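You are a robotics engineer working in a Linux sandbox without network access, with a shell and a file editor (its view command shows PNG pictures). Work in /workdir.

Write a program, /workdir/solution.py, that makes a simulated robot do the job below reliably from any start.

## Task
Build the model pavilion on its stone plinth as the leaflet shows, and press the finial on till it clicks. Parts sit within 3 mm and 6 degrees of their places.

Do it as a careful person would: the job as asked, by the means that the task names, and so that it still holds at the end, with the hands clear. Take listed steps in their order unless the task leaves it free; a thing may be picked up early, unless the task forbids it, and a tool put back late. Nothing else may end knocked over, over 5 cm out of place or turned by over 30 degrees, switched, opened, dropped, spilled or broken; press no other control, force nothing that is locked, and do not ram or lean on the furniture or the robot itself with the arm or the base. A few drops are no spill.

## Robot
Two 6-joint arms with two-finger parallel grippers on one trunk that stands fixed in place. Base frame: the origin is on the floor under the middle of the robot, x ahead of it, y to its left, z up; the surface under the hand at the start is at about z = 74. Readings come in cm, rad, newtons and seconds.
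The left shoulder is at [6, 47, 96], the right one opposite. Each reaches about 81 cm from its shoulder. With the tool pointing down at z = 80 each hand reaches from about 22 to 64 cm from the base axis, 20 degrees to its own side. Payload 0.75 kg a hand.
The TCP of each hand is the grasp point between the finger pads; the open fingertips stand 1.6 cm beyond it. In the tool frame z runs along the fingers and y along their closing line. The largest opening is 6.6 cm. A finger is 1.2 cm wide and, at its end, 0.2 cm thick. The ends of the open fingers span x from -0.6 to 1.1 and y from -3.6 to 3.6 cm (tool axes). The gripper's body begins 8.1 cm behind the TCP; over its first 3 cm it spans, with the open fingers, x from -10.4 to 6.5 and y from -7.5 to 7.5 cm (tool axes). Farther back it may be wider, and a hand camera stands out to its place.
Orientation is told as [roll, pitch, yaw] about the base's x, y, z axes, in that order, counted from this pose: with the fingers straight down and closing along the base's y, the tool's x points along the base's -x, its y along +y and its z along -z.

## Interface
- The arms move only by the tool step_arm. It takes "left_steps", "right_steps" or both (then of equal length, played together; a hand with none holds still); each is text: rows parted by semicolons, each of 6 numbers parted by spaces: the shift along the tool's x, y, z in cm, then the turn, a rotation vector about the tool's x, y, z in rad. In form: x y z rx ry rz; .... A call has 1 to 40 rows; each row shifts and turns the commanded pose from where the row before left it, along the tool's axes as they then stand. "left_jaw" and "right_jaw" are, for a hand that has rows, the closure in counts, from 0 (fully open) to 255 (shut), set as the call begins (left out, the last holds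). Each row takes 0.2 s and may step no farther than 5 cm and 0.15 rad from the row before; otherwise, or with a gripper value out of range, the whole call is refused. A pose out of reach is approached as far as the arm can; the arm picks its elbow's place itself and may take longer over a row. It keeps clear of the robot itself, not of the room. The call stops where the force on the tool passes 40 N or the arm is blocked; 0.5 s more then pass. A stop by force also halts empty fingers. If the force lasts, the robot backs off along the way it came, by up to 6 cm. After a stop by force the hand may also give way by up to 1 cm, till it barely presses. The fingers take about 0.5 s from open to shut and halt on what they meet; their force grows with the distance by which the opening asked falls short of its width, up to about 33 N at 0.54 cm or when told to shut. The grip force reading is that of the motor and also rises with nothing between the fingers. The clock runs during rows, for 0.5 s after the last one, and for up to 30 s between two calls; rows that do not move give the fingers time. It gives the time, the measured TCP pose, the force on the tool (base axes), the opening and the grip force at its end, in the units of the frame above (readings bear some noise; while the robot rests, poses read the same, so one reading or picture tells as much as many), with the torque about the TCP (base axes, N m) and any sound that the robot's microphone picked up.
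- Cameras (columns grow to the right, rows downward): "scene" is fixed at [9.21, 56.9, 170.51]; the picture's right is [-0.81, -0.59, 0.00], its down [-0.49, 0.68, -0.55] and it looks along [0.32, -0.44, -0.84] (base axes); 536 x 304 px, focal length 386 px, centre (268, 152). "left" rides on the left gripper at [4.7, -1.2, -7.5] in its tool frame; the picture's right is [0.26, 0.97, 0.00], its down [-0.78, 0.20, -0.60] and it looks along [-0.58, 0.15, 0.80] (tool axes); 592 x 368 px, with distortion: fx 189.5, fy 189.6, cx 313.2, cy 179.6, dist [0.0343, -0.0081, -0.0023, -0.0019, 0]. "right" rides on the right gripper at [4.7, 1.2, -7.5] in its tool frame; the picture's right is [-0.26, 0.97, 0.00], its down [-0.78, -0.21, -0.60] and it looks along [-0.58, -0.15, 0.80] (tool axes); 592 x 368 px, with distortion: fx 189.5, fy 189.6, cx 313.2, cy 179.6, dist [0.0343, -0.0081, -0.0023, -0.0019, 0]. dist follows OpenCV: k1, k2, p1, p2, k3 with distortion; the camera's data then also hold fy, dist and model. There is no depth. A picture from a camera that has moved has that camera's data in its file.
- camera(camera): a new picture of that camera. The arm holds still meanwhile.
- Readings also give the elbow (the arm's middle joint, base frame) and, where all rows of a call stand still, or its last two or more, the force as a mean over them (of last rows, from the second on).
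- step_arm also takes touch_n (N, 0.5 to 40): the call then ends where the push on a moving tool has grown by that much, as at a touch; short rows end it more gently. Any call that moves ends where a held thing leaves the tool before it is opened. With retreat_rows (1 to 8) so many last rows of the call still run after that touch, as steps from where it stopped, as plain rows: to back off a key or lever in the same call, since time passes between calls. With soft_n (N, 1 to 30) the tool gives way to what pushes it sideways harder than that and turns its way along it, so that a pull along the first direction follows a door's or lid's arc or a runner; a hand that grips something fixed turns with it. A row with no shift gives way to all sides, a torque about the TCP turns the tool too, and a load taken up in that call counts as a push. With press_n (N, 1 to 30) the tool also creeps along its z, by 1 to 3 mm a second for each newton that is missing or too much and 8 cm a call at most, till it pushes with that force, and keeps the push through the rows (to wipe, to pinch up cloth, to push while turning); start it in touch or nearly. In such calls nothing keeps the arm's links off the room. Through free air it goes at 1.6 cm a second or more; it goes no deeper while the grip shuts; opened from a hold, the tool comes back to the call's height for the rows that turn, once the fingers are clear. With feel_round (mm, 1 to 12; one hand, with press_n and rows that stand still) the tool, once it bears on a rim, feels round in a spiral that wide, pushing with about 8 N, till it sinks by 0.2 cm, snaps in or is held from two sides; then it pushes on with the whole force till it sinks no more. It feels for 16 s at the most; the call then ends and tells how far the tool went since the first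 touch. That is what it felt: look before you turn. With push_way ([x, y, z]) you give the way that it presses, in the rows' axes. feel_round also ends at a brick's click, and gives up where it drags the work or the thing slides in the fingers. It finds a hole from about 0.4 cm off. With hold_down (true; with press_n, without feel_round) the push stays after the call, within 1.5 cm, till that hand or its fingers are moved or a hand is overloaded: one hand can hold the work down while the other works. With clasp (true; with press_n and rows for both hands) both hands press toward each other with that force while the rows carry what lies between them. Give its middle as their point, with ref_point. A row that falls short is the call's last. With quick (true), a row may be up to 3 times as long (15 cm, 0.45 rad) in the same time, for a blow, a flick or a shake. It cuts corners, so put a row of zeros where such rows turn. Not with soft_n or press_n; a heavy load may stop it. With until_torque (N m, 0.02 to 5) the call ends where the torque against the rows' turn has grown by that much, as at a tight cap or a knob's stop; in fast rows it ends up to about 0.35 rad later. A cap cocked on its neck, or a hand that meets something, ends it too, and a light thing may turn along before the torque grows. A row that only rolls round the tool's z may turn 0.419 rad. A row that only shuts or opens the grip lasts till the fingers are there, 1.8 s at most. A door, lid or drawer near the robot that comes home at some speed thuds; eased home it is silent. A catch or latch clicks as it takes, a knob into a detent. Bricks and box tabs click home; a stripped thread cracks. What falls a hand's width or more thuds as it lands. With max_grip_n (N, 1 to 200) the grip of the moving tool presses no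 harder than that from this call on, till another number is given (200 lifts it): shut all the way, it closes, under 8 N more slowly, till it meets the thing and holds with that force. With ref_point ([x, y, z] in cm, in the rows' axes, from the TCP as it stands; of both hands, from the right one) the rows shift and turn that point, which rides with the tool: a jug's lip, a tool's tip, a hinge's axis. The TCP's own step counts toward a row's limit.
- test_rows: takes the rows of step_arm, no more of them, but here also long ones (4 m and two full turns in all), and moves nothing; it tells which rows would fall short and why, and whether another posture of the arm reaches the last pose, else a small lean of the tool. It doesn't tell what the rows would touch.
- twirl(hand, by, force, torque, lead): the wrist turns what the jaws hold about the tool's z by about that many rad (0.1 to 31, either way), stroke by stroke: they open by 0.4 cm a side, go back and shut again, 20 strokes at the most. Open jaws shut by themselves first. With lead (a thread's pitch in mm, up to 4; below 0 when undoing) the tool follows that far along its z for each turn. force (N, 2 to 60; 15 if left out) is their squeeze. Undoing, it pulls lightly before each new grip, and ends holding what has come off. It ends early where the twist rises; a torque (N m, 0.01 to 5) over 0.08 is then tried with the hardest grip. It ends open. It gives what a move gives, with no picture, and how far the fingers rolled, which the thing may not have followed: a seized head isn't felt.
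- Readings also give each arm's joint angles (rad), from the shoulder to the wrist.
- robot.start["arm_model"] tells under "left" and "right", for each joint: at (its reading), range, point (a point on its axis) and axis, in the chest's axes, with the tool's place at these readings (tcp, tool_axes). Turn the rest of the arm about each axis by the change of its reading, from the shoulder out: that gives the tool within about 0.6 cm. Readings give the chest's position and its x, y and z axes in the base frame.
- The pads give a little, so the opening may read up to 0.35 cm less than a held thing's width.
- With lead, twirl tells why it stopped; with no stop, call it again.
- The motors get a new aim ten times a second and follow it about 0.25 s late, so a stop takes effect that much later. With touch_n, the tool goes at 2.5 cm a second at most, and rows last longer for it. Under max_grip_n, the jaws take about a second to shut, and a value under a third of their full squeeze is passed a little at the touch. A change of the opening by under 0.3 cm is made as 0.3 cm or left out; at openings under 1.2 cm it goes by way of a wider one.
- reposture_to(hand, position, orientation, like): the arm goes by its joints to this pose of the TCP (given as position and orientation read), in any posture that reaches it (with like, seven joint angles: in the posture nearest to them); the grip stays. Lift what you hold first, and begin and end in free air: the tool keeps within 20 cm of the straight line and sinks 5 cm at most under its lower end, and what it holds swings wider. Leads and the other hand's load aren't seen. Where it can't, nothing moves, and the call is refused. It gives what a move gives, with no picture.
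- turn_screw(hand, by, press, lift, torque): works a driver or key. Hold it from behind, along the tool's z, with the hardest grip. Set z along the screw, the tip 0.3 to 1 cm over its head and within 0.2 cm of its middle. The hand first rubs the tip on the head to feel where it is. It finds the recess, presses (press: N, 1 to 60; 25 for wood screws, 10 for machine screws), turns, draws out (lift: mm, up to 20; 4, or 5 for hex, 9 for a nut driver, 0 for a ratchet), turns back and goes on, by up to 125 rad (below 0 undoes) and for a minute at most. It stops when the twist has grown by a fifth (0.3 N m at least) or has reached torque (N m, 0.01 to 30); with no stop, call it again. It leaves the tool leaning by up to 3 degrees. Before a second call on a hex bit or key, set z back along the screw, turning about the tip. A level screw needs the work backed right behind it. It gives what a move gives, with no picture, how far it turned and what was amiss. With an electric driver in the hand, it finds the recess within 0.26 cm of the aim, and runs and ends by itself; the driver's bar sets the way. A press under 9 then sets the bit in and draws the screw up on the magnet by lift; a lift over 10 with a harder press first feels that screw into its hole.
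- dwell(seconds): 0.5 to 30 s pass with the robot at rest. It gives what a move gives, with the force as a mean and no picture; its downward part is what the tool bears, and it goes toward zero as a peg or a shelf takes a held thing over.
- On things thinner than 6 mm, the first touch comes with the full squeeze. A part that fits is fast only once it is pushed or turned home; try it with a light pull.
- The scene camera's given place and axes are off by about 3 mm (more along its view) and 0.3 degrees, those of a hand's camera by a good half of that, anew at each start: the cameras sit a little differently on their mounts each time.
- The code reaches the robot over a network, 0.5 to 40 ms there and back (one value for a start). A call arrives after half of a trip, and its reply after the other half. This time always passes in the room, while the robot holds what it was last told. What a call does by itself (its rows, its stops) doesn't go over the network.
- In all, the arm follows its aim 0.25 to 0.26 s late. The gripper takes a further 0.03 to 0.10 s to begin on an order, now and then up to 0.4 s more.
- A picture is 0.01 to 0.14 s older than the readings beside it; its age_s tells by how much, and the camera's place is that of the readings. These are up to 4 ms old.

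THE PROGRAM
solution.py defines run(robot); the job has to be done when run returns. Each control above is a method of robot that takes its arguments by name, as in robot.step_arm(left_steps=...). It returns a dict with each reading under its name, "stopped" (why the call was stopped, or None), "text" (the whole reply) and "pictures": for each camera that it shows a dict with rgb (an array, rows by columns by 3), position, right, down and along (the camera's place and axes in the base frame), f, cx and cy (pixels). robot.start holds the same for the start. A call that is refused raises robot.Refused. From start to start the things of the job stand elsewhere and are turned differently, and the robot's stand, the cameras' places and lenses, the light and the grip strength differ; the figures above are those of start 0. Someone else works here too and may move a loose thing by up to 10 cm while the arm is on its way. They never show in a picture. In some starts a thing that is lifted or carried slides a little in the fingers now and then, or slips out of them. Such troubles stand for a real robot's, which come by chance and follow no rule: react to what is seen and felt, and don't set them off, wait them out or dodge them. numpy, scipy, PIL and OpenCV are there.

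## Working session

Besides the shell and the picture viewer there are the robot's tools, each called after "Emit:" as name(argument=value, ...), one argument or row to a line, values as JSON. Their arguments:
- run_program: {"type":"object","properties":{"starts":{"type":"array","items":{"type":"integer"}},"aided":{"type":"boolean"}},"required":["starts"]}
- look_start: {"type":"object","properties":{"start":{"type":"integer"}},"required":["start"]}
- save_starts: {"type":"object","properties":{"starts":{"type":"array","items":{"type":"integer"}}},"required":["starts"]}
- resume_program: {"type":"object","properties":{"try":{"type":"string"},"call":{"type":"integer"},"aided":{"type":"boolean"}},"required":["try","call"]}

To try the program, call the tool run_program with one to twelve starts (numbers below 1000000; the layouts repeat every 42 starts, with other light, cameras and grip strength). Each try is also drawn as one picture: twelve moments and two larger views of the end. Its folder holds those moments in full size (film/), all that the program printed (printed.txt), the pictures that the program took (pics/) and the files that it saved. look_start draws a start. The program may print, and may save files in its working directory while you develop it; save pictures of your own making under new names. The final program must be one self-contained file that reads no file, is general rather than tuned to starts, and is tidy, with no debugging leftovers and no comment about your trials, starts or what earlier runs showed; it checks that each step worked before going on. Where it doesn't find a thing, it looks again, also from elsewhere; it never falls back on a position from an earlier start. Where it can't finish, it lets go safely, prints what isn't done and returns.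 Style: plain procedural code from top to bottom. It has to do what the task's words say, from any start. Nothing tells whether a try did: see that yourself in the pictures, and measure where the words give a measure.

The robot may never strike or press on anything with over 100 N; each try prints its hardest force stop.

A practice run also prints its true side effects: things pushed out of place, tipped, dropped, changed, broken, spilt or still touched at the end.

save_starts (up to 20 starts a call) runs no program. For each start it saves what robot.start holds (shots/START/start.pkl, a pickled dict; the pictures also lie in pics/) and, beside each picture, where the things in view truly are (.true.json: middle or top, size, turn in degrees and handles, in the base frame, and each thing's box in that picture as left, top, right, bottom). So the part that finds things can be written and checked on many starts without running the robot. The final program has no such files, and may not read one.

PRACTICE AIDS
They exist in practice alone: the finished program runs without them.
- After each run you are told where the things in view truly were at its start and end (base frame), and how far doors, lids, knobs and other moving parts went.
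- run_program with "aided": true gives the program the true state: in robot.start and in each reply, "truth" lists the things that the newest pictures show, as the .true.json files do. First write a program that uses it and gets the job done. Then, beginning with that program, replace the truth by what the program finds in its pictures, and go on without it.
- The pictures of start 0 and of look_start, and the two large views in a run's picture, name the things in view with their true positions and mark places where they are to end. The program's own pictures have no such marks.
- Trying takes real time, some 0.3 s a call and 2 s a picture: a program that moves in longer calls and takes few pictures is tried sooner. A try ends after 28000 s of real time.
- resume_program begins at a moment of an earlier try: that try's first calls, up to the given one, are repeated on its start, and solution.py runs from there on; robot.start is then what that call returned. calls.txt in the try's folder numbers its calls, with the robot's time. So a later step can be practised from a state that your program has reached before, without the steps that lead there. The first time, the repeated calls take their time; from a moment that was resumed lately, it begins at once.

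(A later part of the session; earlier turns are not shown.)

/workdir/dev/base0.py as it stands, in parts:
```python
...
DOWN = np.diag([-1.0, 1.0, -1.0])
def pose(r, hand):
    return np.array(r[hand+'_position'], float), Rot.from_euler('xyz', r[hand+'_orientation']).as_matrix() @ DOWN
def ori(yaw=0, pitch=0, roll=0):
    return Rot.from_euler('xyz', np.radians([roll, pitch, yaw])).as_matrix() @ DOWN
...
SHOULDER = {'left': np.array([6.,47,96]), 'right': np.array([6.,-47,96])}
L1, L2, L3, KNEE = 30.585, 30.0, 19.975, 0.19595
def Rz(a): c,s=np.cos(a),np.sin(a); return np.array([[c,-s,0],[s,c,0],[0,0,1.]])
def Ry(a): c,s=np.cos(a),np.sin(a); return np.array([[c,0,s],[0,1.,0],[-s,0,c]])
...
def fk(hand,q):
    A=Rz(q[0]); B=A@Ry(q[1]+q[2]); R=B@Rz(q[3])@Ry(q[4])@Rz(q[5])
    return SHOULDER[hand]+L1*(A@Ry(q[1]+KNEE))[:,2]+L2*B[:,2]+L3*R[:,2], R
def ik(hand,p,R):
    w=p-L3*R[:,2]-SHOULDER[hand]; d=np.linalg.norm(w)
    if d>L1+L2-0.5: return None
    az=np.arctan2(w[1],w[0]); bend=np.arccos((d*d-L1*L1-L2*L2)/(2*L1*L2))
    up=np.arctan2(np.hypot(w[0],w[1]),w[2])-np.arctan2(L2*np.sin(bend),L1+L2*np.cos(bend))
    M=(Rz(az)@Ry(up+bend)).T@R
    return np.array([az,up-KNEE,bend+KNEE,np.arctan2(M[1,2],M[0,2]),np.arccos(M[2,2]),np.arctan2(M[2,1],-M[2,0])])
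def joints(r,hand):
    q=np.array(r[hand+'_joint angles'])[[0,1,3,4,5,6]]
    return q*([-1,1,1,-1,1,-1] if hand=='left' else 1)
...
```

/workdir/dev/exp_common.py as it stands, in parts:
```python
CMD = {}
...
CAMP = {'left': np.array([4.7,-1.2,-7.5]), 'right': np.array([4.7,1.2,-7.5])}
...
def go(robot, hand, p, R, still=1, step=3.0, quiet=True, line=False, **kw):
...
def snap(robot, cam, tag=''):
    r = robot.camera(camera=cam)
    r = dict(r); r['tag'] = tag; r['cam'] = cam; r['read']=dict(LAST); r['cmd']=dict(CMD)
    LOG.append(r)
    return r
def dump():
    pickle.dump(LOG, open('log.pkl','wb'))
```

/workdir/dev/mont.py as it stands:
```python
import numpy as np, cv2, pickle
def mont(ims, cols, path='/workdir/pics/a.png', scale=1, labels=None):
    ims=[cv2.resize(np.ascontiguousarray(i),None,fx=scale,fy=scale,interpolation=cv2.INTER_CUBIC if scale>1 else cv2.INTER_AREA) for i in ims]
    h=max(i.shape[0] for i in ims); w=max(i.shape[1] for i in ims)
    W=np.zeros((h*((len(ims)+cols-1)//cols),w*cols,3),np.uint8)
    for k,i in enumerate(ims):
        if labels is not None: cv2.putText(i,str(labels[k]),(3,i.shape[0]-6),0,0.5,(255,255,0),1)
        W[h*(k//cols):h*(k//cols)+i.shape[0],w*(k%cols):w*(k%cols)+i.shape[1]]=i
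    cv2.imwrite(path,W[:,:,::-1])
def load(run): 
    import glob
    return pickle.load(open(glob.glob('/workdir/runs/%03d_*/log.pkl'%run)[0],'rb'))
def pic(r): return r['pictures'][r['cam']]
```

View /workdir/pics/a.png

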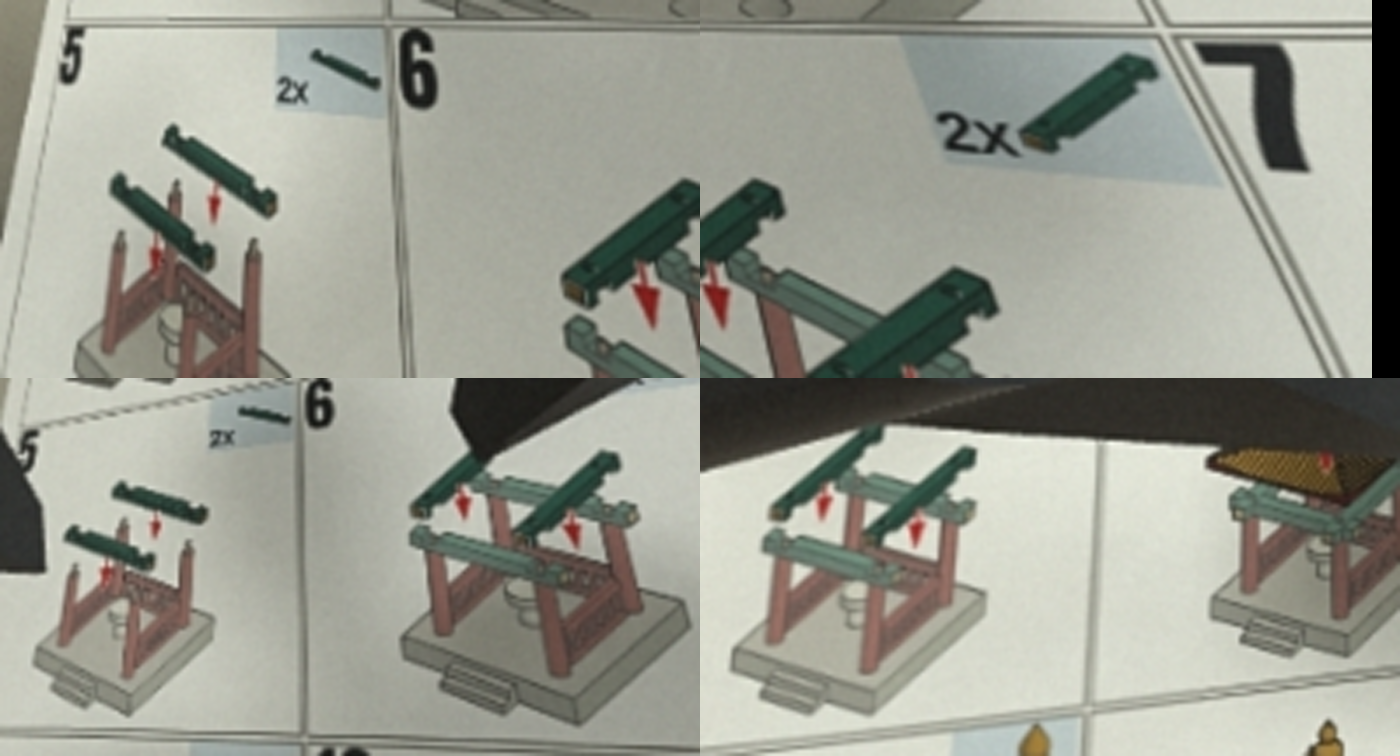

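View /workdir/pics/b.png

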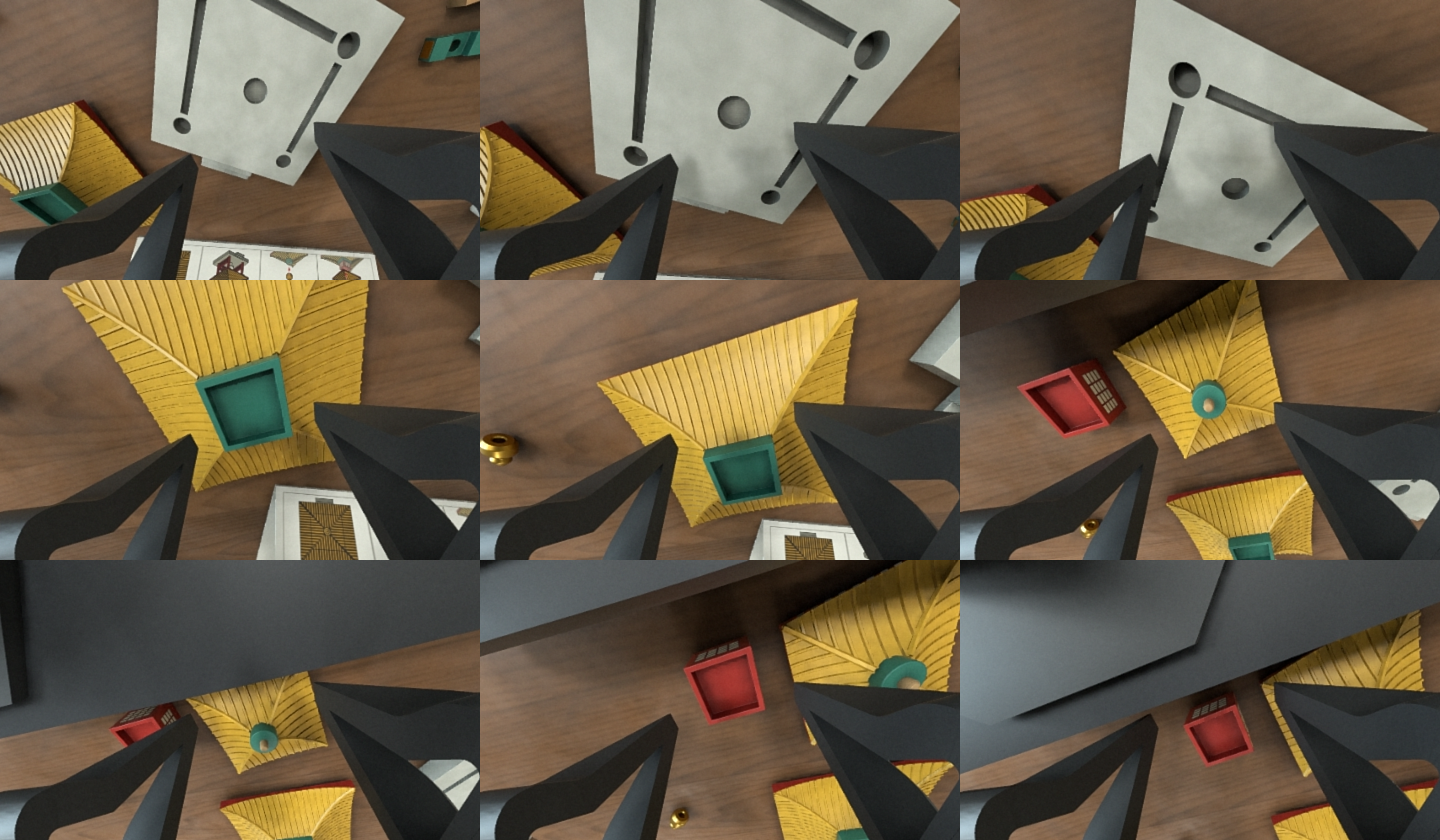

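View /workdir/pics/c.png

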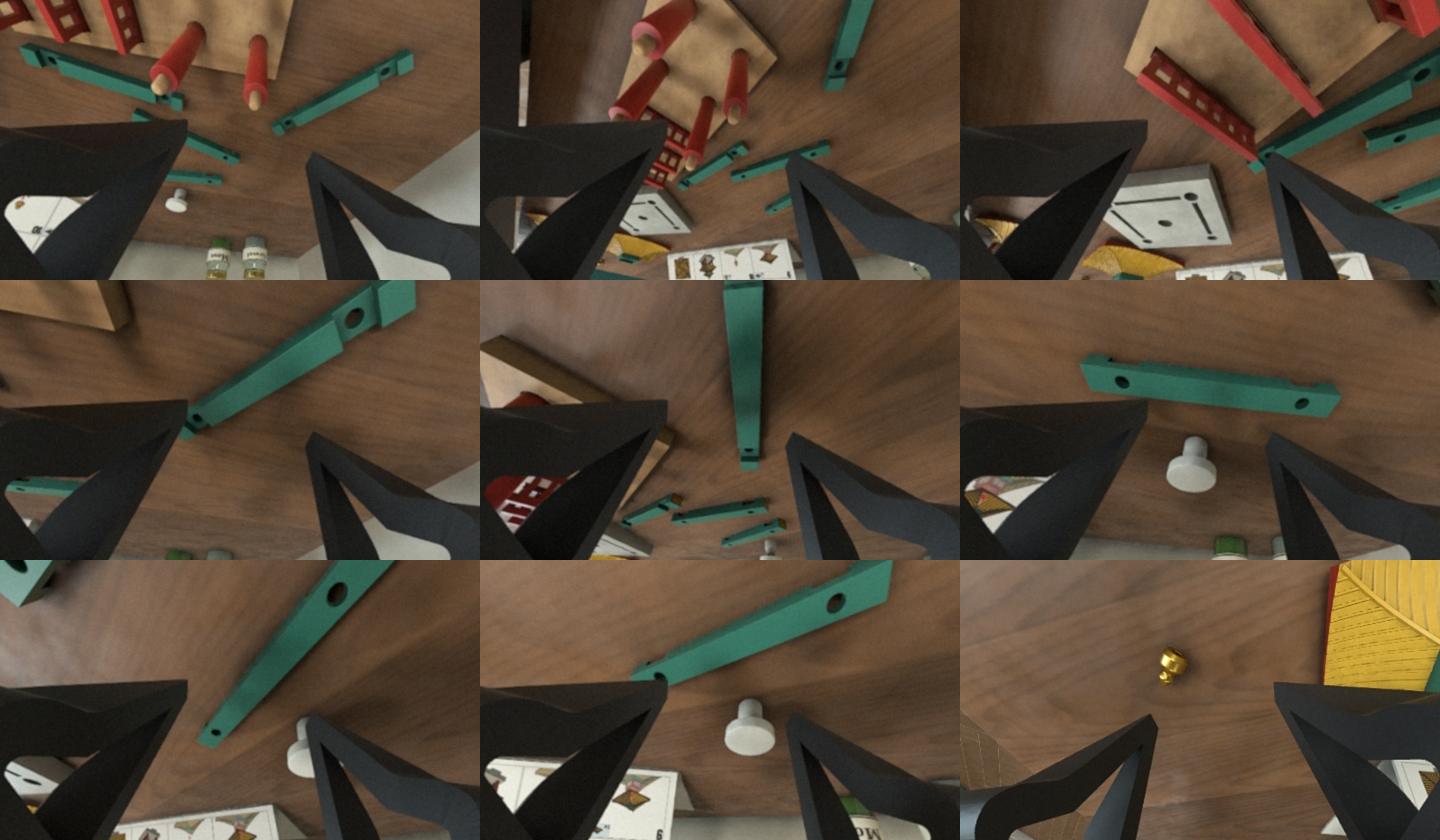

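```bash
cd /workdir; cat > dev/e2.py <<'EOF'
def run(robot):
    for h in ('left','right'): CMD[h] = pose(robot.start, h)
    go(robot,'left',[30,47,100],ori(0))
    h='right'
    go(robot,h,[42,-7,90],ori(45,0))
    q0=ik(h,*CMD[h])
    F=[]
    for j in range(6):
        for d in [0.004*k for k in list(range(1,9))+list(range(7,-9,-1))+list(range(-7,1))]:
            q=q0.copy(); q[j]+=d*(1 if j<3 else 2)
            r=go(robot,h,*fk(h,q),still=0)
            F.append((j,q,ik(h,*pose(r,h)),joints(r,h),r[h+'_ft_force'],r[h+'_torque']))
            if round(d/0.004)%4==0: snap(robot,h,'j%d'%j)
    pickle.dump(F,open('fric.pkl','wb'))
    rng=np.random.default_rng(0)
    c=np.array([39.3,-9.1,76.4])
    for h in ('right','left'):
        k=0
        along=np.array([-0.58,0.15 if h=='left' else -0.15,0.8])
        while k<40:
            az=np.arctan2(*(c-SHOULDER[h])[[1,0]])
            R=Rz(az+rng.uniform(-1.3,1.3))@Ry(-rng.uniform(-0.2,0.9))@DOWN@Rz(rng.uniform(-2.5,2.5))
            v=R@(along+[0.35,0,0.25]); v/=np.linalg.norm(v)
            p=c-v*rng.uniform(17,26)-R@CAMP[h]
            q=ik(h,p,R)
            if q is None or abs(q[5])>2.6 or q[1]>1.15 or p[2]<84 or v[2]>-0.6 or abs(q[3])>1.5 or q[4]<0.4 or q[4]>2: continue
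            pc,Rc=CMD[h]
            qa=ik(h,pc,Rc); qa[1]-=0.15; go(robot,h,*fk(h,qa),still=0)
            qa=q.copy(); qa[1]-=0.15; qa[2:]+=rng.normal(0,0.06,4); qa[2]=max(qa[2],0.5); go(robot,h,*fk(h,qa),still=0,step=4.5)
            go(robot,h,p,R); snap(robot,h,'cal'); k+=1
        go(robot,h,[30,SHOULDER[h][1],100],ori(0))
    dump()
EOF
cat dev/base0.py dev/exp_common.py dev/e2.py > solution.py
```

```text
(no output)
```

Emit:
run_program(
  starts=[14],
)

```text
start 14: the program ran to its end; ended at 621 s after 564 calls; force stops 0; side effects: none; picture: runs/007_start14/film.png
truly, at the start (base frame, cm): stone plinth middle [39.3, -9.1, 75.2], turned 55.0 degrees; pavilion column middle [32.5, 28.8, 80.2], turned -86.0 degrees; pavilion column middle [32.9, 23.2, 80.2], turned -86.0 degrees; pavilion column middle [26.9, 28.4, 80.2], turned -86.0 degrees; pavilion column middle [27.3, 22.8, 80.2], turned -86.0 degrees; pavilion railing middle [30.5, 17.8, 77.1], turned 4.0 degrees; pavilion railing middle [30.8, 13.3, 77.1], turned 4.0 degrees; pavilion railing middle [31.2, 8.8, 77.1], turned 4.0 degrees; model table middle [61.7, 19.3, 75.9], turned 143.0 degrees; pavilion beam middle [36.2, 38.4, 74.7], turned -43.0 degrees; pavilion beam middle [39.9, 13.7, 74.7], turned -96.0 degrees; pavilion beam middle [46.4, 22.1, 74.7], turned -108.0 degrees; pavilion beam middle [55.6, 19.7, 74.7], turned -84.0 degrees; large pavilion roof middle [44.9, -33.4, 76.6], turned -88.0 degrees; pavilion lantern middle [22.8, -44.3, 75.9], turned 4.0 degrees; small pavilion roof middle [24.5, -34.1, 76.7], turned -79.0 degrees
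truly, at the end (base frame, cm): stone plinth middle [39.3, -9.1, 75.2], turned 55.0 degrees; pavilion column middle [32.5, 28.8, 80.2], turned -86.0 degrees; pavilion column middle [32.9, 23.2, 80.2], turned -86.0 degrees; pavilion column middle [27.3, 22.8, 80.2], turned -86.0 degrees; pavilion railing middle [30.5, 17.8, 77.1], turned 4.0 degrees; pavilion railing middle [30.8, 13.3, 77.1], turned 4.0 degrees; pavilion railing middle [31.2, 8.8, 77.1], turned 4.0 degrees; model table middle [61.7, 19.3, 75.9], turned 143.0 degrees; pavilion beam middle [36.2, 38.4, 74.7], turned -43.0 degrees; pavilion beam middle [39.9, 13.7, 74.7], turned -96.0 degrees; pavilion beam middle [46.4, 22.1, 74.7], turned -108.0 degrees; pavilion beam middle [55.6, 19.7, 74.7], turned -84.0 degrees; large pavilion roof middle [44.9, -33.4, 76.6], turned -88.0 degrees; pavilion lantern middle [22.8, -44.3, 75.9], turned 4.0 degrees; small pavilion roof middle [24.5, -34.1, 76.7], turned -79.0 degrees; roof finial middle [40.1, -55.9, 75.1], turned -44.0 degrees
[] None
left aim [ 37.53  -5.81 101.1 ] err [-0.   -0.02 -2.  ] [ 2.32  0.79 -0.3 ] F [-0.4, 0.1, -3.7] w 6.6 t 430.1
[] None
left aim [33.63 -9.9  96.43] err [ 0.24 -0.05  2.19] [-2.45 -0.83  0.82] F [0.1, -0.6, 1.8] w 6.6 t 437.2
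[] None
left aim [41.11 -5.51 97.44] err [-0.26 -0.05 -2.14] [ 2.17  1.15 -1.02] F [-0.6, 0.8, -3.8] w 6.6 t 456.0
[] None
left aim [36.4  -5.43 88.65] err [ 0.57 -0.3   2.66] [-2.35 -1.76  0.47] F [1.0, -0.1, 2.8] w 6.6 t 460.8
[] None
left aim [ 36.98  -5.74 100.5 ] err [-0.04 -0.09 -2.04] [ 1.8   1.04 -0.02] F [5.2, -9.3, 1.3] w 6.6 t 462.1
[] None
left aim [36.22 -5.21 88.58] err [ 0.23 -0.22  2.  ] [-1.69 -0.93  0.42] F [0.7, -0.6, 2.5] w 6.6 t 497.9
[] None
left aim [ 36.74  -7.92 101.92] err [-0.22  0.03 -2.29] [ 2.28  0.96 -0.3 ] F [-1.6, 3.2, -5.2] w 6.6 t 503.5
[] None
left aim [37.02 -6.21 88.91] err [ 0.2  -0.39  2.06] [-2.1  -1.13 -0.01] F [0.6, -1.5, 3.0] w 6.6 t 506.4
[] None
left aim [ 37.25  -6.65 100.3 ] err [-0.06 -0.05 -2.31] [ 2.07  1.34 -0.11] F [0.1, -1.0, -4.4] w 6.6 t 507.7
[] None
left aim [29.43 -5.01 88.89] err [ 0.5  -0.53  2.3 ] [-2.16 -1.22  0.1 ] F [0.4, -2.3, 3.7] w 6.6 t 517.9
[] None
left aim [39.44 -2.83 99.84] err [-0.37  0.26 -2.36] [ 2.26  1.45 -0.34] F [-0.6, 0.4, -4.3] w 6.6 t 524.3
[] None
left aim [32.96 -6.34 88.56] err [ 0.59 -0.44  2.19] [-2.17 -1.38 -0.06] F [1.9, -2.5, 2.7] w 6.6 t 547.8
[] None
left aim [33.59 -6.88 99.8 ] err [-0.01  0.05 -2.09] [2.12 0.83 0.41] F [2.0, -6.1, -1.0] w 6.6 t 549.1
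```

```bash
cd /workdir; python3 -c "import matplotlib; print(matplotlib.__version__)"; python3 -c "
import pickle,numpy as np
np.set_printoptions(linewidth=220,suppress=True)
F=pickle.load(open('runs/007_start14/fric.pkl','rb'))
for j in range(6):
    f=[x for x in F if x[0]==j]; q0=f[-1][1][j]
    print(j,'cmd',np.array([round(1000*(x[1][j]-q0)) for x in f]))
    print('   got',np.array([round(1000*(x[2][j]-q0),1) for x in f]))
"
```

```text
0 cmd [  4   8  12  16  20  24  28  32  28  24  20  16  12   8   4   0  -4  -8 -12 -16 -20 -24 -28 -32 -28 -24 -20 -16 -12  -8  -4   0]
   got [ -3.3   0.8   5.    7.1  12.2  14.8  20.3  23.   25.   24.6  23.9  20.4  15.5  13.3   8.2   3.6  -3.   -6.1  -8.2 -12.5 -15.9 -20.5 -22.9 -27.6 -27.9 -27.9 -25.1 -19.6 -16.9 -13.3  -9.5  -5.5]
1 cmd [  4   8  12  16  20  24  28  32  28  24  20  16  12   8   4   0  -4  -8 -12 -16 -20 -24 -28 -32 -28 -24 -20 -16 -12  -8  -4   0]
   got [ 1.6  2.5  5.   7.4 11.8 19.3 21.8 28.1 32.4 31.6 31.9 32.9 31.2 32.1 26.8 25.4 24.5 24.8 14.9 13.5  7.7  5.1 -3.1 -3.9 -4.6 -3.8 -4.5 -1.9 -2.  -2.8 -3.5  1.8]
2 cmd [  4   8  12  16  20  24  28  32  28  24  20  16  12   8   4   0  -4  -8 -12 -16 -20 -24 -28 -32 -28 -24 -20 -16 -12  -8  -4   0]
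   got [-10.   -0.6   0.1   1.5  14.1  13.7  15.9  22.4  22.5  11.   12.5   7.6   9.3   1.2  -1.2  -1.7  -5.6  -8.6 -17.5 -17.9 -21.  -24.7 -30.8 -38.1 -40.1 -35.5 -30.8 -17.6 -19.4 -17.8 -10.9  -2.5]
3 cmd [  8  16  24  32  40  48  56  64  56  48  40  32  24  16   8   0  -8 -16 -24 -32 -40 -48 -56 -64 -56 -48 -40 -32 -24 -16  -8   0]
   got [  7.5  15.5  23.7  29.8  38.9  46.   59.9  64.9  67.   54.9  52.9  39.9  31.8  24.6  16.3   4.1   3.3  -2.9 -16.  -23.4 -28.  -38.2 -47.3 -54.6 -52.2 -44.6 -42.6 -28.1 -19.  -11.9  -3.9   5.3]
4 cmd [  8  16  24  32  40  48  56  64  56  48  40  32  24  16   8   0  -8 -16 -24 -32 -40 -48 -56 -64 -56 -48 -40 -32 -24 -16  -8   0]
   got [ 13.   27.8  30.3  30.9  47.6  47.2  62.   74.3  65.3  52.3  53.6  40.6  39.9  26.3   8.8  -4.7  -0.6 -18.4 -18.6 -27.6 -33.9 -45.  -46.  -57.3 -59.3 -43.1 -32.5 -29.6 -29.6 -11.6 -12.2   1.3]
5 cmd [  8  16  24  32  40  48  56  64  56  48  40  32  24  16   8   0  -8 -16 -24 -32 -40 -48 -56 -64 -56 -48 -40 -32 -24 -16  -8   0]
   got [  3.    8.7  14.8  17.6  30.5  37.   51.2  58.1  58.9  58.7  46.3  36.1  27.1  27.1  16.    5.9  -3.  -13.  -21.9 -21.9 -31.  -43.  -53.5 -62.7 -62.8 -56.7 -47.8 -40.9 -33.5 -29.3 -24.   -9.3]Traceback (most recent call last):
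  File "<string>", line 1, in <module>
    import matplotlib; print(matplotlib.__version__)
    ^^^^^^^^^^^^^^^^^
ModuleNotFoundError: No module named 'matplotlib'
```

```bash
cd /workdir; python3 -c "
import pickle,numpy as np,sys
sys.path.insert(0,'dev')
from base0 import *
np.set_printoptions(linewidth=220,suppress=True)
F=pickle.load(open('runs/007_start14/fric.pkl','rb'))
q0=F[-1][1]; print(q0)
for x in F[58:80]+F[128:142]:
    print(x[0],(1000*(x[1]-q0)).round().astype(int)[x[0]],(1000*(x[3]-q0)).round().astype(int),(1000*(x[2]-x[3])).round(1),x[4],x[5])
print(np.std([1000*(x[2]-x[3]) for x in F],0))
for j in range(6): print(np.unique([round(x[3][j]*1000) for x in F])[:25])
"
```

```text
[0.83798123 0.71641078 1.01302868 0.         1.41215319 0.05258306]
1 -20 [ -4  -2 -11   5   5  -2] [ 0.2 -2.1  2.4 -0.5 -3.   2.5] [6.6, 7.1, 0.3] [-0.06, -0.03, 0.03]
1 -16 [-4 -2 -4  5  0 -2] [-0.1  0.5 -1.2 -0.3  0.1  2.2] [7.5, 6.9, 0.2] [-0.1, 0.02, 0.05]
1 -12 [-4 -2 -4  7  2 -2] [-0.3  0.4 -0.7 -0.2 -0.4  1.6] [-0.9, -0.2, -1.1] [0.04, -0.1, 0.05]
1 -8 [-4 -2 -4  7  7 -2] [-0.6 -0.4 -0.   0.1 -0.4  1.4] [-1.8, -2.6, 0.1] [0.0, 0.07, 0.07]
1 -4 [-4 -2 -4  7  2 -2] [-0.3 -1.1  0.9 -0.2 -0.6  1.6] [0.9, 0.6, 1.0] [-0.04, 0.04, 0.04]
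1 0 [-4  1 -9  7 14 -2] [ 0.1  1.2  0.4 -1.6 -0.3  2.3] [-7.9, -7.4, -1.3] [0.12, -0.02, 0.08]
2 4 [-4  1 -8  7  9 -2] [-0.7  2.4 -2.   0.3  1.9  1.2] [2.9, 3.5, 2.4] [-0.01, 0.07, 0.06]
2 8 [-4  1 -1  7  3 -2] [ 0.1  1.4  0.4 -1.6  1.5  2.3] [3.2, 3.6, 1.3] [-0.05, 0.09, 0.04]
2 12 [-4  1  1  7  7 -2] [ 0.4  1.8 -0.9 -1.3  1.4  2.5] [-1.0, -0.1, 0.5] [0.1, 0.0, 0.01]
2 16 [-4  1  3  7  7 -2] [ 0.4  1.2 -1.5 -1.3  0.6  2.5] [2.5, 1.9, 2.1] [-0.08, 0.08, 0.03]
2 20 [-4  1 12  7  5 -2] [ 0.2  0.1  2.1 -1.  -2.9  2.2] [-1.0, -1.2, 0.2] [0.09, -0.01, 0.02]
2 24 [-4  3 12  7  3 -2] [ 0.  -1.5  1.8 -1.  -0.9  2.1] [2.4, 1.3, 2.9] [-0.06, 0.1, 0.0]
2 28 [-4  3 15  7  5 -2] [-0.1 -1.6  1.  -0.8 -1.1  1.9] [1.4, 1.3, 1.7] [-0.01, 0.08, 0.06]
2 32 [-4  3 20  7  3 -2] [-0.1 -2.   2.4 -0.6 -2.2  1.9] [1.0, -0.2, 2.0] [0.06, -0.04, 0.02]
2 28 [-4  1 20  7 10 -2] [-0.2  0.5  2.5 -0.3 -2.7  1.7] [-6.5, -7.7, -0.5] [0.11, -0.04, 0.05]
2 24 [-4  5 12  7 10 -2] [ 0.4 -0.1 -1.  -0.5  0.4  2.4] [1.1, 1.1, 0.7] [-0.11, -0.03, -0.01]
2 20 [-4  5 12  9 12 -2] [-0.4 -0.7  0.5 -0.5 -2.6  1.3] [-6.2, -6.2, -1.1] [0.02, -0.1, 0.0]
2 16 [-4  5  8  7  3 -2] [ 0.2  0.  -0.4 -1.1  0.7  2.3] [3.0, 1.7, 1.7] [-0.02, 0.11, 0.04]
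2 12 [-4  5  8  7  5 -2] [ 0.1 -0.9  1.3 -1.1 -2.1  2.2] [-3.3, -3.5, -0.3] [0.14, -0.03, 0.04]
2 8 [-4  5  1  7 14 -2] [ 0.1  0.   0.2 -1.  -1.9  2.2] [-6.8, -7.6, -0.7] [0.06, -0.02, 0.09]
2 4 [-4  5 -1  5  5 -2] [-0.4 -0.4 -0.1  0.4 -1.1  1.7] [1.0, 0.8, 0.2] [-0.04, 0.12, 0.06]
2 0 [-4  5 -1  5  5 -2] [-0.6 -0.1 -0.7  0.4 -0.9  1.6] [-0.7, -1.3, 0.0] [0.09, 0.04, 0.07]
4 8 [-4  5 -9  7 16 -2] [ 0.8 -1.3  2.4  0.6 -2.9  0.7] [-5.2, -7.0, -0.9] [0.07, -0.08, -0.01]
4 16 [-4  5 -9  7 28 -2] [ 0.3  0.4 -1.1  1.3 -0.   0.2] [-3.8, -2.6, -0.3] [0.0, 0.09, 0.03]
4 24 [-4  5 -4  7 33 -2] [ 1.4 -0.9  0.7 -0.3 -2.5  1.5] [-6.9, -7.0, -1.0] [0.12, -0.07, 0.03]
4 32 [-4  5 -6  7 33 -2] [ 1.4 -1.   2.3 -0.3 -2.   1.5] [3.3, 3.7, 1.0] [-0.05, 0.09, 0.06]
4 40 [-4  5 -6  7 49 -2] [ 0.9 -0.5  1.   0.5 -1.2  1. ] [-5.4, -6.6, -1.0] [0.09, -0.01, 0.08]
4 48 [-4  5 -6  7 47 -2] [ 0.8  0.2 -0.3  0.5  0.3  0.9] [2.4, 0.8, 0.5] [0.03, 0.08, 0.04]
4 56 [-4  5 -6  7 61 -2] [ 1.1  1.4 -2.2  0.2  1.2  1.3] [-3.1, -3.3, 0.3] [0.06, -0.06, 0.01]
4 64 [-4  5 -9  7 77 -2] [ 0.7 -0.5  1.3  0.8 -2.5  1. ] [-5.9, -6.1, 0.0] [0.06, -0.01, 0.02]
4 56 [-4  5 -9  9 66 -2] [ 0.1  0.2 -0.4  0.2 -0.6  0.2] [0.9, -0.3, 0.6] [-0.09, 0.01, 0.0]
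4 48 [-4  5 -8  7 52 -2] [ 1.  -0.1  0.  -1.4  0.5  1.3] [3.9, 3.8, 0.8] [-0.04, 0.1, 0.01]
4 40 [ -4   5 -13   7  56  -2] [ 1.3 -0.7  2.4 -1.5 -2.3  1.6] [-7.3, -8.9, -1.6] [0.11, 0.01, 0.01]
4 32 [ -4   5 -15   5  42  -2] [ 1.1 -0.   0.6 -0.3 -1.2  1.6] [2.7, 2.0, 2.4] [-0.01, 0.08, 0.05]
4 24 [ -4   5 -15   5  40  -2] [ 1.1  0.4 -0.1 -0.4  0.1  1.6] [-6.1, -7.3, 0.1] [0.13, 0.0, 0.09]
4 16 [ -4   5 -13   7  28  -2] [ 1.6 -1.3  2.1 -0.9 -1.5  1.8] [1.8, 1.5, 2.0] [-0.1, 0.04, 0.01]
[0.64266338 0.9622231  1.32142708 0.67329332 1.24268815 0.85914497]
[810 813 815 817 819 820 822 826 829 833 834 836 840 841 843 845 846 850 852 853 857 859 860 862 864]
[714 716 717 719 721 723 724 730 731 737 740 742 745 749]
[ 974  976  979  984  988  991  993  995  998 1000 1002 1004 1005 1007 1009 1011 1012 1014 1016 1021 1025 1028 1033]
[-54 -52 -47 -44 -42 -38 -28 -23 -19 -16 -12  -3   3   5   7   9  16  23  24  31  38  40  45  52  54]
[1356 1358 1367 1368 1379 1381 1384 1386 1395 1396 1400 1410 1412 1414 1415 1417 1419 1421 1422 1424 1426 1428 1429 1440 1445]
[-10  -9  -5  -2   3   9  12  17  21  23  28  30  40  42  49  51  52  54  56  59  61  66  68  70  79]
```

```bash
cd /workdir; cat > dev/cal0.py <<'EOF'
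import sys; sys.path.insert(0,'/workdir/dev')
from base0 import *
from mont import *
from scipy.optimize import least_squares
from scipy.ndimage import map_coordinates
np.set_printoptions(linewidth=200,suppress=True,precision=3)
def campose(p):
    R=np.c_[p['right'],p['down'],p['along']]; u,_,v=np.linalg.svd(R)
    return np.array(p['position'],float),u@v
def proj(p,c,R,X):
    Y=(X-c)@R; z=np.maximum(Y[:,2],0.5); x=Y[:,0]/z; y=Y[:,1]/z
    k1,k2,p1,p2,_=p.get('dist',np.zeros(5)); r=np.minimum(x*x+y*y,4); g=1+k1*r+k2*r*r
    return np.c_[p['f']*(x*g+2*p1*x*y+p2*(r+2*x*x))+p['cx']-.5,p.get('fy',p['f'])*(y*g+p1*(r+2*y*y)+2*p2*x*y)+p['cy']-.5]
def plinth(a=5.6,r=0.9,rc=0.9,sw=0.4,sl=4.3,h=8.2):
    P=[];N=[];G=[]
    def seg(a,b,n,g):
        a=np.array(a,float);b=np.array(b,float)
        for t in np.linspace(0.05,0.95,16): P.append(a+t*(b-a));N.append(n);G.append(g)
    for s in (1,-1):
        seg((s*h,-h),(s*h,h),(s,0),0); seg((-h,s*h),(h,s*h),(0,s),0)
        for t in (1,-1):
            seg((s*a+t*sw,-sl),(s*a+t*sw,sl),(-t,0),1)
        seg((-sl,a+s*sw),(sl,a+s*sw),(0,-s),1)
    for c,rr,g in [((0,0),rc,2)]+[((s*a,t*a),r,3) for s in (1,-1) for t in (1,-1)]:
        for t in np.arange(16)*np.pi/8:
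            n=np.array([np.cos(t),np.sin(t)]); P.append(c+rr*n);N.append(-n);G.append(g)
    return np.c_[P,np.zeros(len(P))],np.c_[N,np.zeros(len(P))],np.array(G)
def fingermask(L,cam):
    m=np.percentile([pic(r)['rgb'][...,0] for r in L if r['cam']==cam and r['tag']=='cal'],85,axis=0)
    return cv2.dilate((m<85).astype(np.uint8),np.ones((9,9)))
def fit(p,X,N,mask,c=None,R=None,ranges=(25,25,16,10,5,3,2)):
    if c is None: c,R=campose(p)
    g=p['rgb'].astype(np.float32)[...,1:].mean(2)
    for rg in ranges:
        u=proj(p,c,R,X); T=np.cross(N,[0,0,1]); t=proj(p,c,R,X+0.01*T)-u; n=np.c_[t[:,1],-t[:,0]]; n/=np.linalg.norm(n,axis=1)[:,None]
        n*=np.sign(((proj(p,c,R,X+0.01*N)-u)*n).sum(1))[:,None]
        s=np.arange(-rg-1,rg+1.01,0.5); U=u[:,None]+n[:,None]*s[None,:,None]
        v=map_coordinates(g,[U[...,1],U[...,0]],order=1,mode='nearest'); d=v[:,:-4]-v[:,4:]
        bad=map_coordinates(mask,[U[...,1],U[...,0]],order=0,cval=1)[:,2:-2]>0; d[bad]=0
        k=np.clip(d.argmax(1),1,d.shape[1]-2); i=np.arange(len(k)); a,b,e=d[i,k-1],d[i,k],d[i,k+1]
        off=s[k+2]+0.25*(a-e)/np.minimum(a-2*b+e,-1e-3)
        ok=(b>15)&(b>=a)&(b>=e)&~bad[:,d.shape[1]//2]; m=u+n*off[:,None]
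        def res(x): return ((proj(p,c+x[:3],Rot.from_rotvec(x[3:]).as_matrix()@R,X[ok])-m[ok])*n[ok]).sum(1)
        x=least_squares(lambda x:np.r_[res(x),x*np.array([1,1,1,20,20,20])*rg*0.3],np.zeros(6),loss='cauchy',f_scale=rg/5).x
        e=res(x); c=c+x[:3]; R=Rot.from_rotvec(x[3:]).as_matrix()@R
    sc=((proj(p,c,R,X+0.01*N)-proj(p,c,R,X))*n).sum(1)*100
    return c,R,e,ok,-e/sc[ok]
if __name__=='__main__':
    L=load(7); P,N,G=plinth(); W=Rz(np.radians(55)); o=np.array([38.4,-8.47,76.4])
    M={h:fingermask(L,h) for h in ('left','right')}
    out=[];acc=[];E=np.full((len(L),len(P)),np.nan)
    g=np.arange(-10,10,0.025)+0.0125; GX,GY=np.meshgrid(g,g); Q=np.c_[GX.ravel(),GY.ravel(),0*GX.ravel()]@W.T+o
    for i,r in enumerate(L):
        p=pic(r); c,R,e,ok,ee=fit(p,P@W.T+o,N@W.T,M[r['cam']]); good=(abs(e)<0.7).sum()
        out.append((c,R,good,np.median(abs(e))))
        if good>130: E[i,ok]=ee
        if good>170 and r['tag']=='cal' and len(acc)<25:
            u=proj(p,c,R,Q).astype(np.float32).reshape(800,800,2); acc.append(cv2.remap(p['rgb'],u,None,cv2.INTER_CUBIC))
    print([(int(o[2]),round(float(o[3]),2)) for o in out[45:]])
    for k in range(4): print(k,np.nanmedian(E[:,G==k]))
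    print(np.nanmedian(E[:,:160].reshape(len(L),10,16),axis=(0,2)))
    pickle.dump(out,open('dev/cal7.pkl','wb'))
    mont([np.median(acc,0).astype(np.uint8)],1,scale=0.75)
EOF
python3 dev/cal0.py
```

```text
[(78, 0.41), (85, 0.37), (87, 0.39), (91, 0.51), (113, 0.43), (110, 0.39), (107, 0.4), (107, 0.54), (134, 0.39), (121, 0.54), (123, 0.42), (150, 0.37), (83, 0.56), (124, 0.41), (119, 0.38), (124, 0.44), (129, 0.36), (125, 0.44), (108, 0.45), (144, 0.32), (83, 0.49), (119, 0.42), (108, 0.42), (128, 0.36), (121, 0.53), (129, 0.37), (145, 0.4), (93, 0.54), (133, 0.46), (108, 0.39), (129, 0.4), (108, 0.34), (92, 0.3), (137, 0.39), (129, 0.42), (125, 0.32), (123, 0.36), (101, 0.48), (118, 0.4), (122, 0.42), (134, 0.46), (84, 0.44), (116, 0.36), (95, 0.36), (113, 0.3), (92, 0.37), (113, 0.36), (91, 0.42), (129, 0.26), (112, 0.38), (118, 0.34), (93, 0.36), (113, 0.36), (120, 0.31), (106, 0.25), (118, 0.43), (109, 0.3), (139, 0.34), (133, 0.35), (112, 0.27), (120, 0.28), (100, 0.56), (116, 0.39), (99, 0.32), (102, 0.32), (116, 0.34), (134, 0.26), (89, 0.39), (92, 0.32), (120, 0.33), (102, 0.31), (86, 0.27), (115, 0.3), (116, 0.22), (107, 0.32), (128, 0.26), (112, 0.23), (125, 0.38), (106, 0.35), (105, 0.26), (135, 0.27), (109, 0.31), (115, 0.27)]
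0 0.026331096762808055
1 0.031174792228609798
2 -0.12377726042361997
3 0.07897836895213302
[ 0.042  0.026  0.157 -0.015  0.155  0.028  0.005 -0.008  0.153  0.001]
numpy/_core/fromnumeric.py:3860: RuntimeWarning: Mean of empty slice.
  return _methods._mean(a, axis=axis, dtype=dtype,
numpy/_core/_methods.py:144: RuntimeWarning: invalid value encountered in scalar divide
  ret = ret.dtype.type(ret / rcount)
/workdir/dev/cal0.py:63: RuntimeWarning: invalid value encountered in cast
  mont([np.median(acc,0).astype(np.uint8)],1,scale=0.75)
```

View /workdir/pics/a.png

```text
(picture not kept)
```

```bash
cd /workdir; cat > dev/cal1.py <<'EOF'
from cal0 import *
L=load(7); W=Rz(np.radians(55)); o=np.array([38.4,-8.47,76.4])
M={h:fingermask(L,h) for h in ('left','right')}
out=pickle.load(open('dev/cal7.pkl','rb'))
par=np.array([5.6,0.85,1.0,0.35,4.2])
g=np.arange(-10,10,0.025)+0.0125; GX,GY=np.meshgrid(g,g); Q=np.c_[GX.ravel(),GY.ravel(),0*GX.ravel()]@W.T+o
for it in range(4):
    P,N,G=plinth(*par); acc=[];E=np.full((len(L),len(P)),np.nan)
    for i,r in enumerate(L):
        p=pic(r); c,R,e,ok,ee=fit(p,P@W.T+o,N@W.T,M[r['cam']],out[i][0],out[i][1],(4,2)); good=(abs(e)<0.7).sum()
        out[i]=(c,R,good,np.median(abs(e)))
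        if good>110: E[i,ok]=ee
        if it==3 and good>140 and r['tag']=='cal' and len(acc)<25:
            u=proj(p,c,R,Q).astype(np.float32).reshape(800,800,2); acc.append(cv2.remap(p['rgb'],u,None,cv2.INTER_CUBIC))
    e=np.nan_to_num(np.nanmedian(E,0)); J=np.array([((plinth(*(par+0.01*np.eye(5)[k]))[0]-P)*N).sum(1)*100 for k in range(4)]).T
    par[:4]+=np.linalg.lstsq(J,e,rcond=None)[0]; print(par,np.median([o_[3] for o_ in out]),e[:160].reshape(10,16).mean(1))
pickle.dump(out,open('dev/cal7.pkl','wb'))
mont([np.median(acc,0).astype(np.uint8)],1,scale=0.75)
EOF
python3 dev/cal1.py 2>&1 | grep -v -i warn
```

```text
[5.586 0.819 1.04  0.335 4.2  ] 0.2850470197534577 [0.123 0.136 0.033 0.001 0.014 0.126 0.086 0.006 0.026 0.009]
[5.577 0.819 1.042 0.334 4.2  ] 0.1919344679261858 [ 0.116  0.125  0.014 -0.011 -0.     0.115  0.091 -0.003  0.011 -0.003]
[5.566 0.817 1.04  0.333 4.2  ] 0.19627106991863857 [ 0.101  0.112  0.014 -0.013 -0.     0.102  0.074 -0.004  0.012 -0.004]
[5.555 0.815 1.038 0.333 4.2  ] 0.19982236349276478 [ 0.083  0.095  0.015 -0.014  0.001  0.085  0.057 -0.005  0.013 -0.005]
```

View /workdir/pics/a.png

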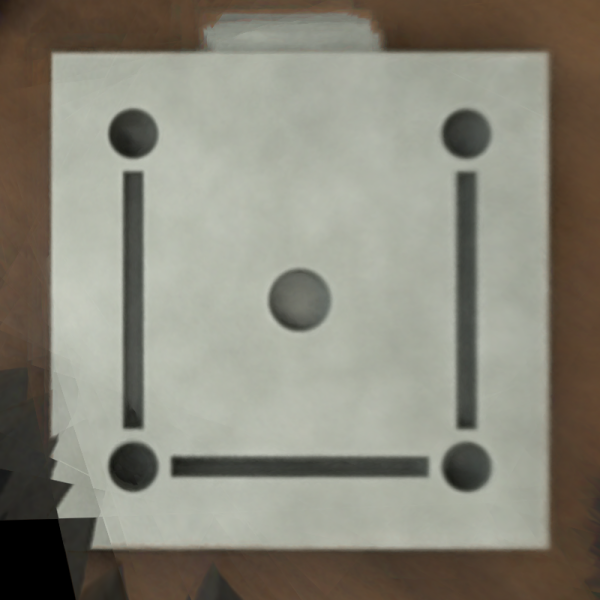

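```bash
cd /workdir; sed -i "s/g=p\['rgb'\].astype(np.float32)\[...,1:\].mean(2)/g=(400*(p['rgb'].astype(np.float32)\/255)**2.2)[...,1:].mean(2)/" dev/cal0.py
cat > dev/cal1.py <<'EOF'
from cal0 import *
L=load(7); W=Rz(np.radians(55)); o=np.array([38.4,-8.47,76.4])
M={h:fingermask(L,h) for h in ('left','right')}
out=pickle.load(open('dev/cal7.pkl','rb'))
par=np.array([5.5,0.85,1.0,0.35,4.2,8.2])
for it in range(3):
    P,N,G=plinth(*par); acc=[];E=np.full((len(L),len(P)),np.nan)
    for i,r in enumerate(L):
        p=pic(r); c,R,e,ok,ee=fit(p,P@W.T+o,N@W.T,M[r['cam']],out[i][0],out[i][1],(4,2)); good=(abs(e)<0.7).sum()
        out[i]=(c,R,good,np.median(abs(e)))
        if good>110: E[i,ok]=ee
    e=np.nan_to_num(np.nanmedian(E,0)); J=np.array([((plinth(*(par+0.01*np.eye(6)[k]))[0]-P)*N).sum(1)*100 for k in (1,2,3,5)]).T
    par[[1,2,3,5]]+=np.linalg.lstsq(J,e,rcond=None)[0]; print(par,np.median([o_[3] for o_ in out]),e[:160].reshape(10,16).mean(1))
pickle.dump(out,open('dev/cal7.pkl','wb'))
EOF
python3 dev/cal1.py 2>&1 | grep -v -i warn
cat > dev/cal2.py <<'EOF'
from cal0 import *
L=load(7); out=pickle.load(open('dev/cal7.pkl','rb'))
for h in ('right','left'):
    I=[i for i,r in enumerate(L) if r['cam']==h and out[i][2]>100]
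    t=[];Rs=[]
    for i in I:
        p,R=pose(L[i]['read'],h); c,C=campose(pic(L[i])); t.append(R.T@(c-p)); Rs.append(R.T@C)
    mt=np.mean(t,0); mR=Rot.from_matrix(Rs).mean().as_matrix(); print(h,mt,np.std(t,0),Rot.from_matrix(mR).as_rotvec().round(5).tolist())
    def toq(c,C): R=C@mR.T; return ik(h,c-R@mt,R)
    Q=np.array([toq(*campose(pic(L[i]))) if toq(*campose(pic(L[i]))) is not None else joints(L[i]['read'],h) for i in I])
    S=np.array([(ik(h,*L[i]['cmd'][h]) if ik(h,*L[i]['cmd'][h]) is not None else Q[k])-Q[k] for k,i in enumerate(I)])
    def grav(q):
        A=Rz(q[0]); B=A@Ry(q[1]+q[2]); C=B@Rz(q[3]); R=C@Ry(q[4])@Rz(q[5])
        e=L1*(A@Ry(q[1]+KNEE))[:,2]; w=e+L2*B[:,2]; g=w+8*R[:,2]; z=np.array([0,0,-1.])
        return np.array([0,np.cross(0.4*e+0.35*(e+w)+1.0*g,z)@A[:,1]/70,np.cross(0.35*(w-e)+(g-e),z)@A[:,1]/40,np.cross(g-w,z)@B[:,2]/8,np.cross(g-w,z)@C[:,1]/8,np.cross(R[:,0],z)@R[:,2]])
    Gv=np.array([grav(q) for q in Q])
    def res(x,raw=False):
        e=[]
        for k,i in enumerate(I):
            p,R=fk(h,Q[k]+x[:6]+x[6:12]*Gv[k]+x[12:18]*np.tanh(Gv[k]*8)+x[30:36]*np.tanh(S[k]/0.003))
            c=p+R@(mt+x[18:21]); C=R@Rot.from_rotvec(x[21:24]).as_matrix()@mR
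            B=Rot.from_rotvec(x[27:30]).as_matrix(); c=SHOULDER[h]+B@(c-SHOULDER[h])+x[24:27]; C=B@C
            e.append(np.r_[out[i][0]-c,np.degrees(Rot.from_matrix(out[i][1]@C.T).as_rotvec())])
        return np.array(e)
    print('raw',res(np.zeros(36)).mean(0),res(np.zeros(36)).std(0))
    cal=np.array([L[i]['tag']=='cal' for i in I])
    for name,use in [('off',[]),('grav',range(6,12)),('grav+sgn',range(6,18)),('+dir',list(range(6,18))+list(range(30,36))),('+base',list(range(6,18))+list(range(24,36)))]:
        sd=np.full(36,1e-6); sd[:6]=0.05; sd[18:21]=0.17; sd[21:24]=0.003; sd[24:27]=0.05; sd[29]=0.005
        for k in use: sd[k]=0.5 if 24<=k<27 else 0.05
        x=least_squares(lambda y:np.r_[(res(y*sd)[cal]/[.05,.05,.05,.2,.2,.2]).ravel(),y],np.zeros(36),loss='soft_l1').x*sd
        e=res(x); print(name,'sd',e[cal].std(0)); print('    ',np.degrees(x[:18]).round(2),x[18:21],x[24:27],np.degrees(x[27:36]).round(2))
    if h=='right': print('small steps',e[~cal].mean(0),e[~cal].std(0))
EOF
python3 dev/cal2.py
```

```text
[5.5   0.834 1.044 0.35  4.2   8.195] 0.09802053076307066 [-0.003 -0.005 -0.002  0.003 -0.002 -0.006 -0.007  0.002 -0.003  0.   ]
[5.5   0.834 1.044 0.35  4.2   8.191] 0.06637928338603864 [-0.001 -0.004 -0.001  0.002 -0.001 -0.003 -0.006  0.001 -0.001  0.001]
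[5.5   0.834 1.043 0.35  4.2   8.189] 0.06448235403750995 [ 0.001 -0.002  0.     0.001 -0.    -0.001 -0.005  0.    -0.    -0.   ]
right [ 4.714  1.261 -7.5  ] [0.015 0.017 0.016] [-0.44752, -0.58239, 1.75667]
raw [-0.047  0.082  0.056 -1.072 -0.25   0.63 ] [0.087 0.113 0.074 0.2   0.197 0.273]
off sd [0.017 0.018 0.02  0.053 0.043 0.019]
     [ 0.06  0.28 -0.51 -1.    0.89 -0.31  0.   -0.   -0.    0.   -0.    0.    0.   -0.   -0.    0.   -0.    0.  ] [ 0.131  0.016 -0.088] [-0.087  0.281 -0.05 ] [ 0. -0.  0. -0. -0.  0.  0.  0.  0.]
grav sd [0.017 0.018 0.019 0.051 0.049 0.017]
     [ 0.06  0.41 -0.47 -1.    0.9  -0.31 -0.   -0.07 -0.1  -0.02 -0.02  0.03  0.    0.    0.    0.   -0.    0.  ] [ 0.131  0.015 -0.08 ] [-0.101  0.267 -0.028] [ 0. -0.  0. -0. -0.  0.  0.  0.  0.]
grav+sgn sd [0.017 0.018 0.019 0.05  0.048 0.017]
     [ 0.06  0.2  -0.23 -1.    0.9  -0.31  0.   -0.07 -0.1  -0.08 -0.02  0.03 -0.    0.2  -0.23  0.02 -0.    0.  ] [ 0.132  0.015 -0.08 ] [-0.101  0.267 -0.028] [ 0. -0.  0. -0. -0.  0.  0.  0.  0.]
+dir sd [0.017 0.018 0.018 0.051 0.049 0.019]
     [ 0.06  0.23 -0.25 -1.    0.89 -0.31 -0.   -0.1  -0.05 -0.1  -0.05  0.03 -0.    0.23 -0.25  0.03  0.    0.  ] [ 0.131  0.015 -0.083] [-0.101  0.266 -0.028] [-0.   -0.    0.   -0.01 -0.01  0.    0.    0.    0.01]
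+base sd [0.017 0.017 0.018 0.042 0.041 0.016]
     [ 0.    0.26 -0.27 -0.99  0.9  -0.37 -0.   -0.07  0.02 -0.03  0.07  0.03 -0.    0.26 -0.27  0.03 -0.02 -0.01] [ 0.131  0.016 -0.092] [-0.129  0.315 -0.057] [ 0.11 -0.1   0.   -0.01 -0.01  0.    0.01  0.    0.  ]
small steps [-0.    -0.007  0.008  0.028  0.009 -0.008] [0.015 0.019 0.012 0.045 0.036 0.014]
left [ 4.681 -1.26  -7.603] [0.015 0.017 0.015] [-0.54512, -0.41796, 1.26235]
raw [ 0.426  0.332 -0.03   1.592  0.053 -2.138] [0.261 0.232 0.16  0.51  0.267 0.621]
off sd [0.02  0.024 0.037 0.1   0.064 0.055]
     [-0.53 -0.06 -0.07  0.35  1.81  1.56  0.   -0.   -0.    0.   -0.   -0.    0.    0.   -0.    0.   -0.   -0.  ] [0.105 0.16  0.056] [0.904 0.221 0.016] [-0.    0.   -0.01 -0.    0.   -0.    0.    0.   -0.  ]
grav sd [0.02  0.024 0.036 0.079 0.061 0.064]
     [-0.53 -0.14  0.57  0.34  1.84  1.56  0.    0.06 -0.62  0.18 -0.01 -0.04  0.    0.    0.   -0.   -0.    0.  ] [0.104 0.164 0.084] [0.904 0.226 0.024] [-0.    0.   -0.01 -0.    0.    0.   -0.    0.    0.  ]
grav+sgn sd [0.02  0.024 0.036 0.08  0.062 0.065]
     [-0.52 -0.07  0.28  0.34  1.98  1.57 -0.    0.06 -0.61  0.28  0.13 -0.13 -0.   -0.07  0.28 -0.04 -0.19  0.03] [0.104 0.164 0.084] [0.902 0.225 0.024] [-0.    0.   -0.01 -0.    0.    0.   -0.    0.    0.  ]
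+dir sd [0.02  0.023 0.036 0.077 0.064 0.063]
     [-0.52 -0.08  0.35  0.34  1.97  1.58  0.    0.07 -0.75  0.29  0.12 -0.15 -0.   -0.08  0.35 -0.03 -0.17  0.04] [0.104 0.163 0.085] [0.899 0.223 0.023] [-0.    0.   -0.01 -0.    0.    0.01 -0.    0.03  0.01]
+base sd [0.019 0.018 0.018 0.05  0.049 0.029]
     [-0.29 -0.19 -0.04  0.57  1.83  1.5   0.   -0.05 -0.07 -0.03  0.03 -0.08  0.   -0.19 -0.04 -0.01 -0.05  0.03] [0.106 0.16  0.068] [0.905 0.265 0.104] [ 0.31  0.48 -0.29 -0.   -0.    0.   -0.    0.    0.  ]
```

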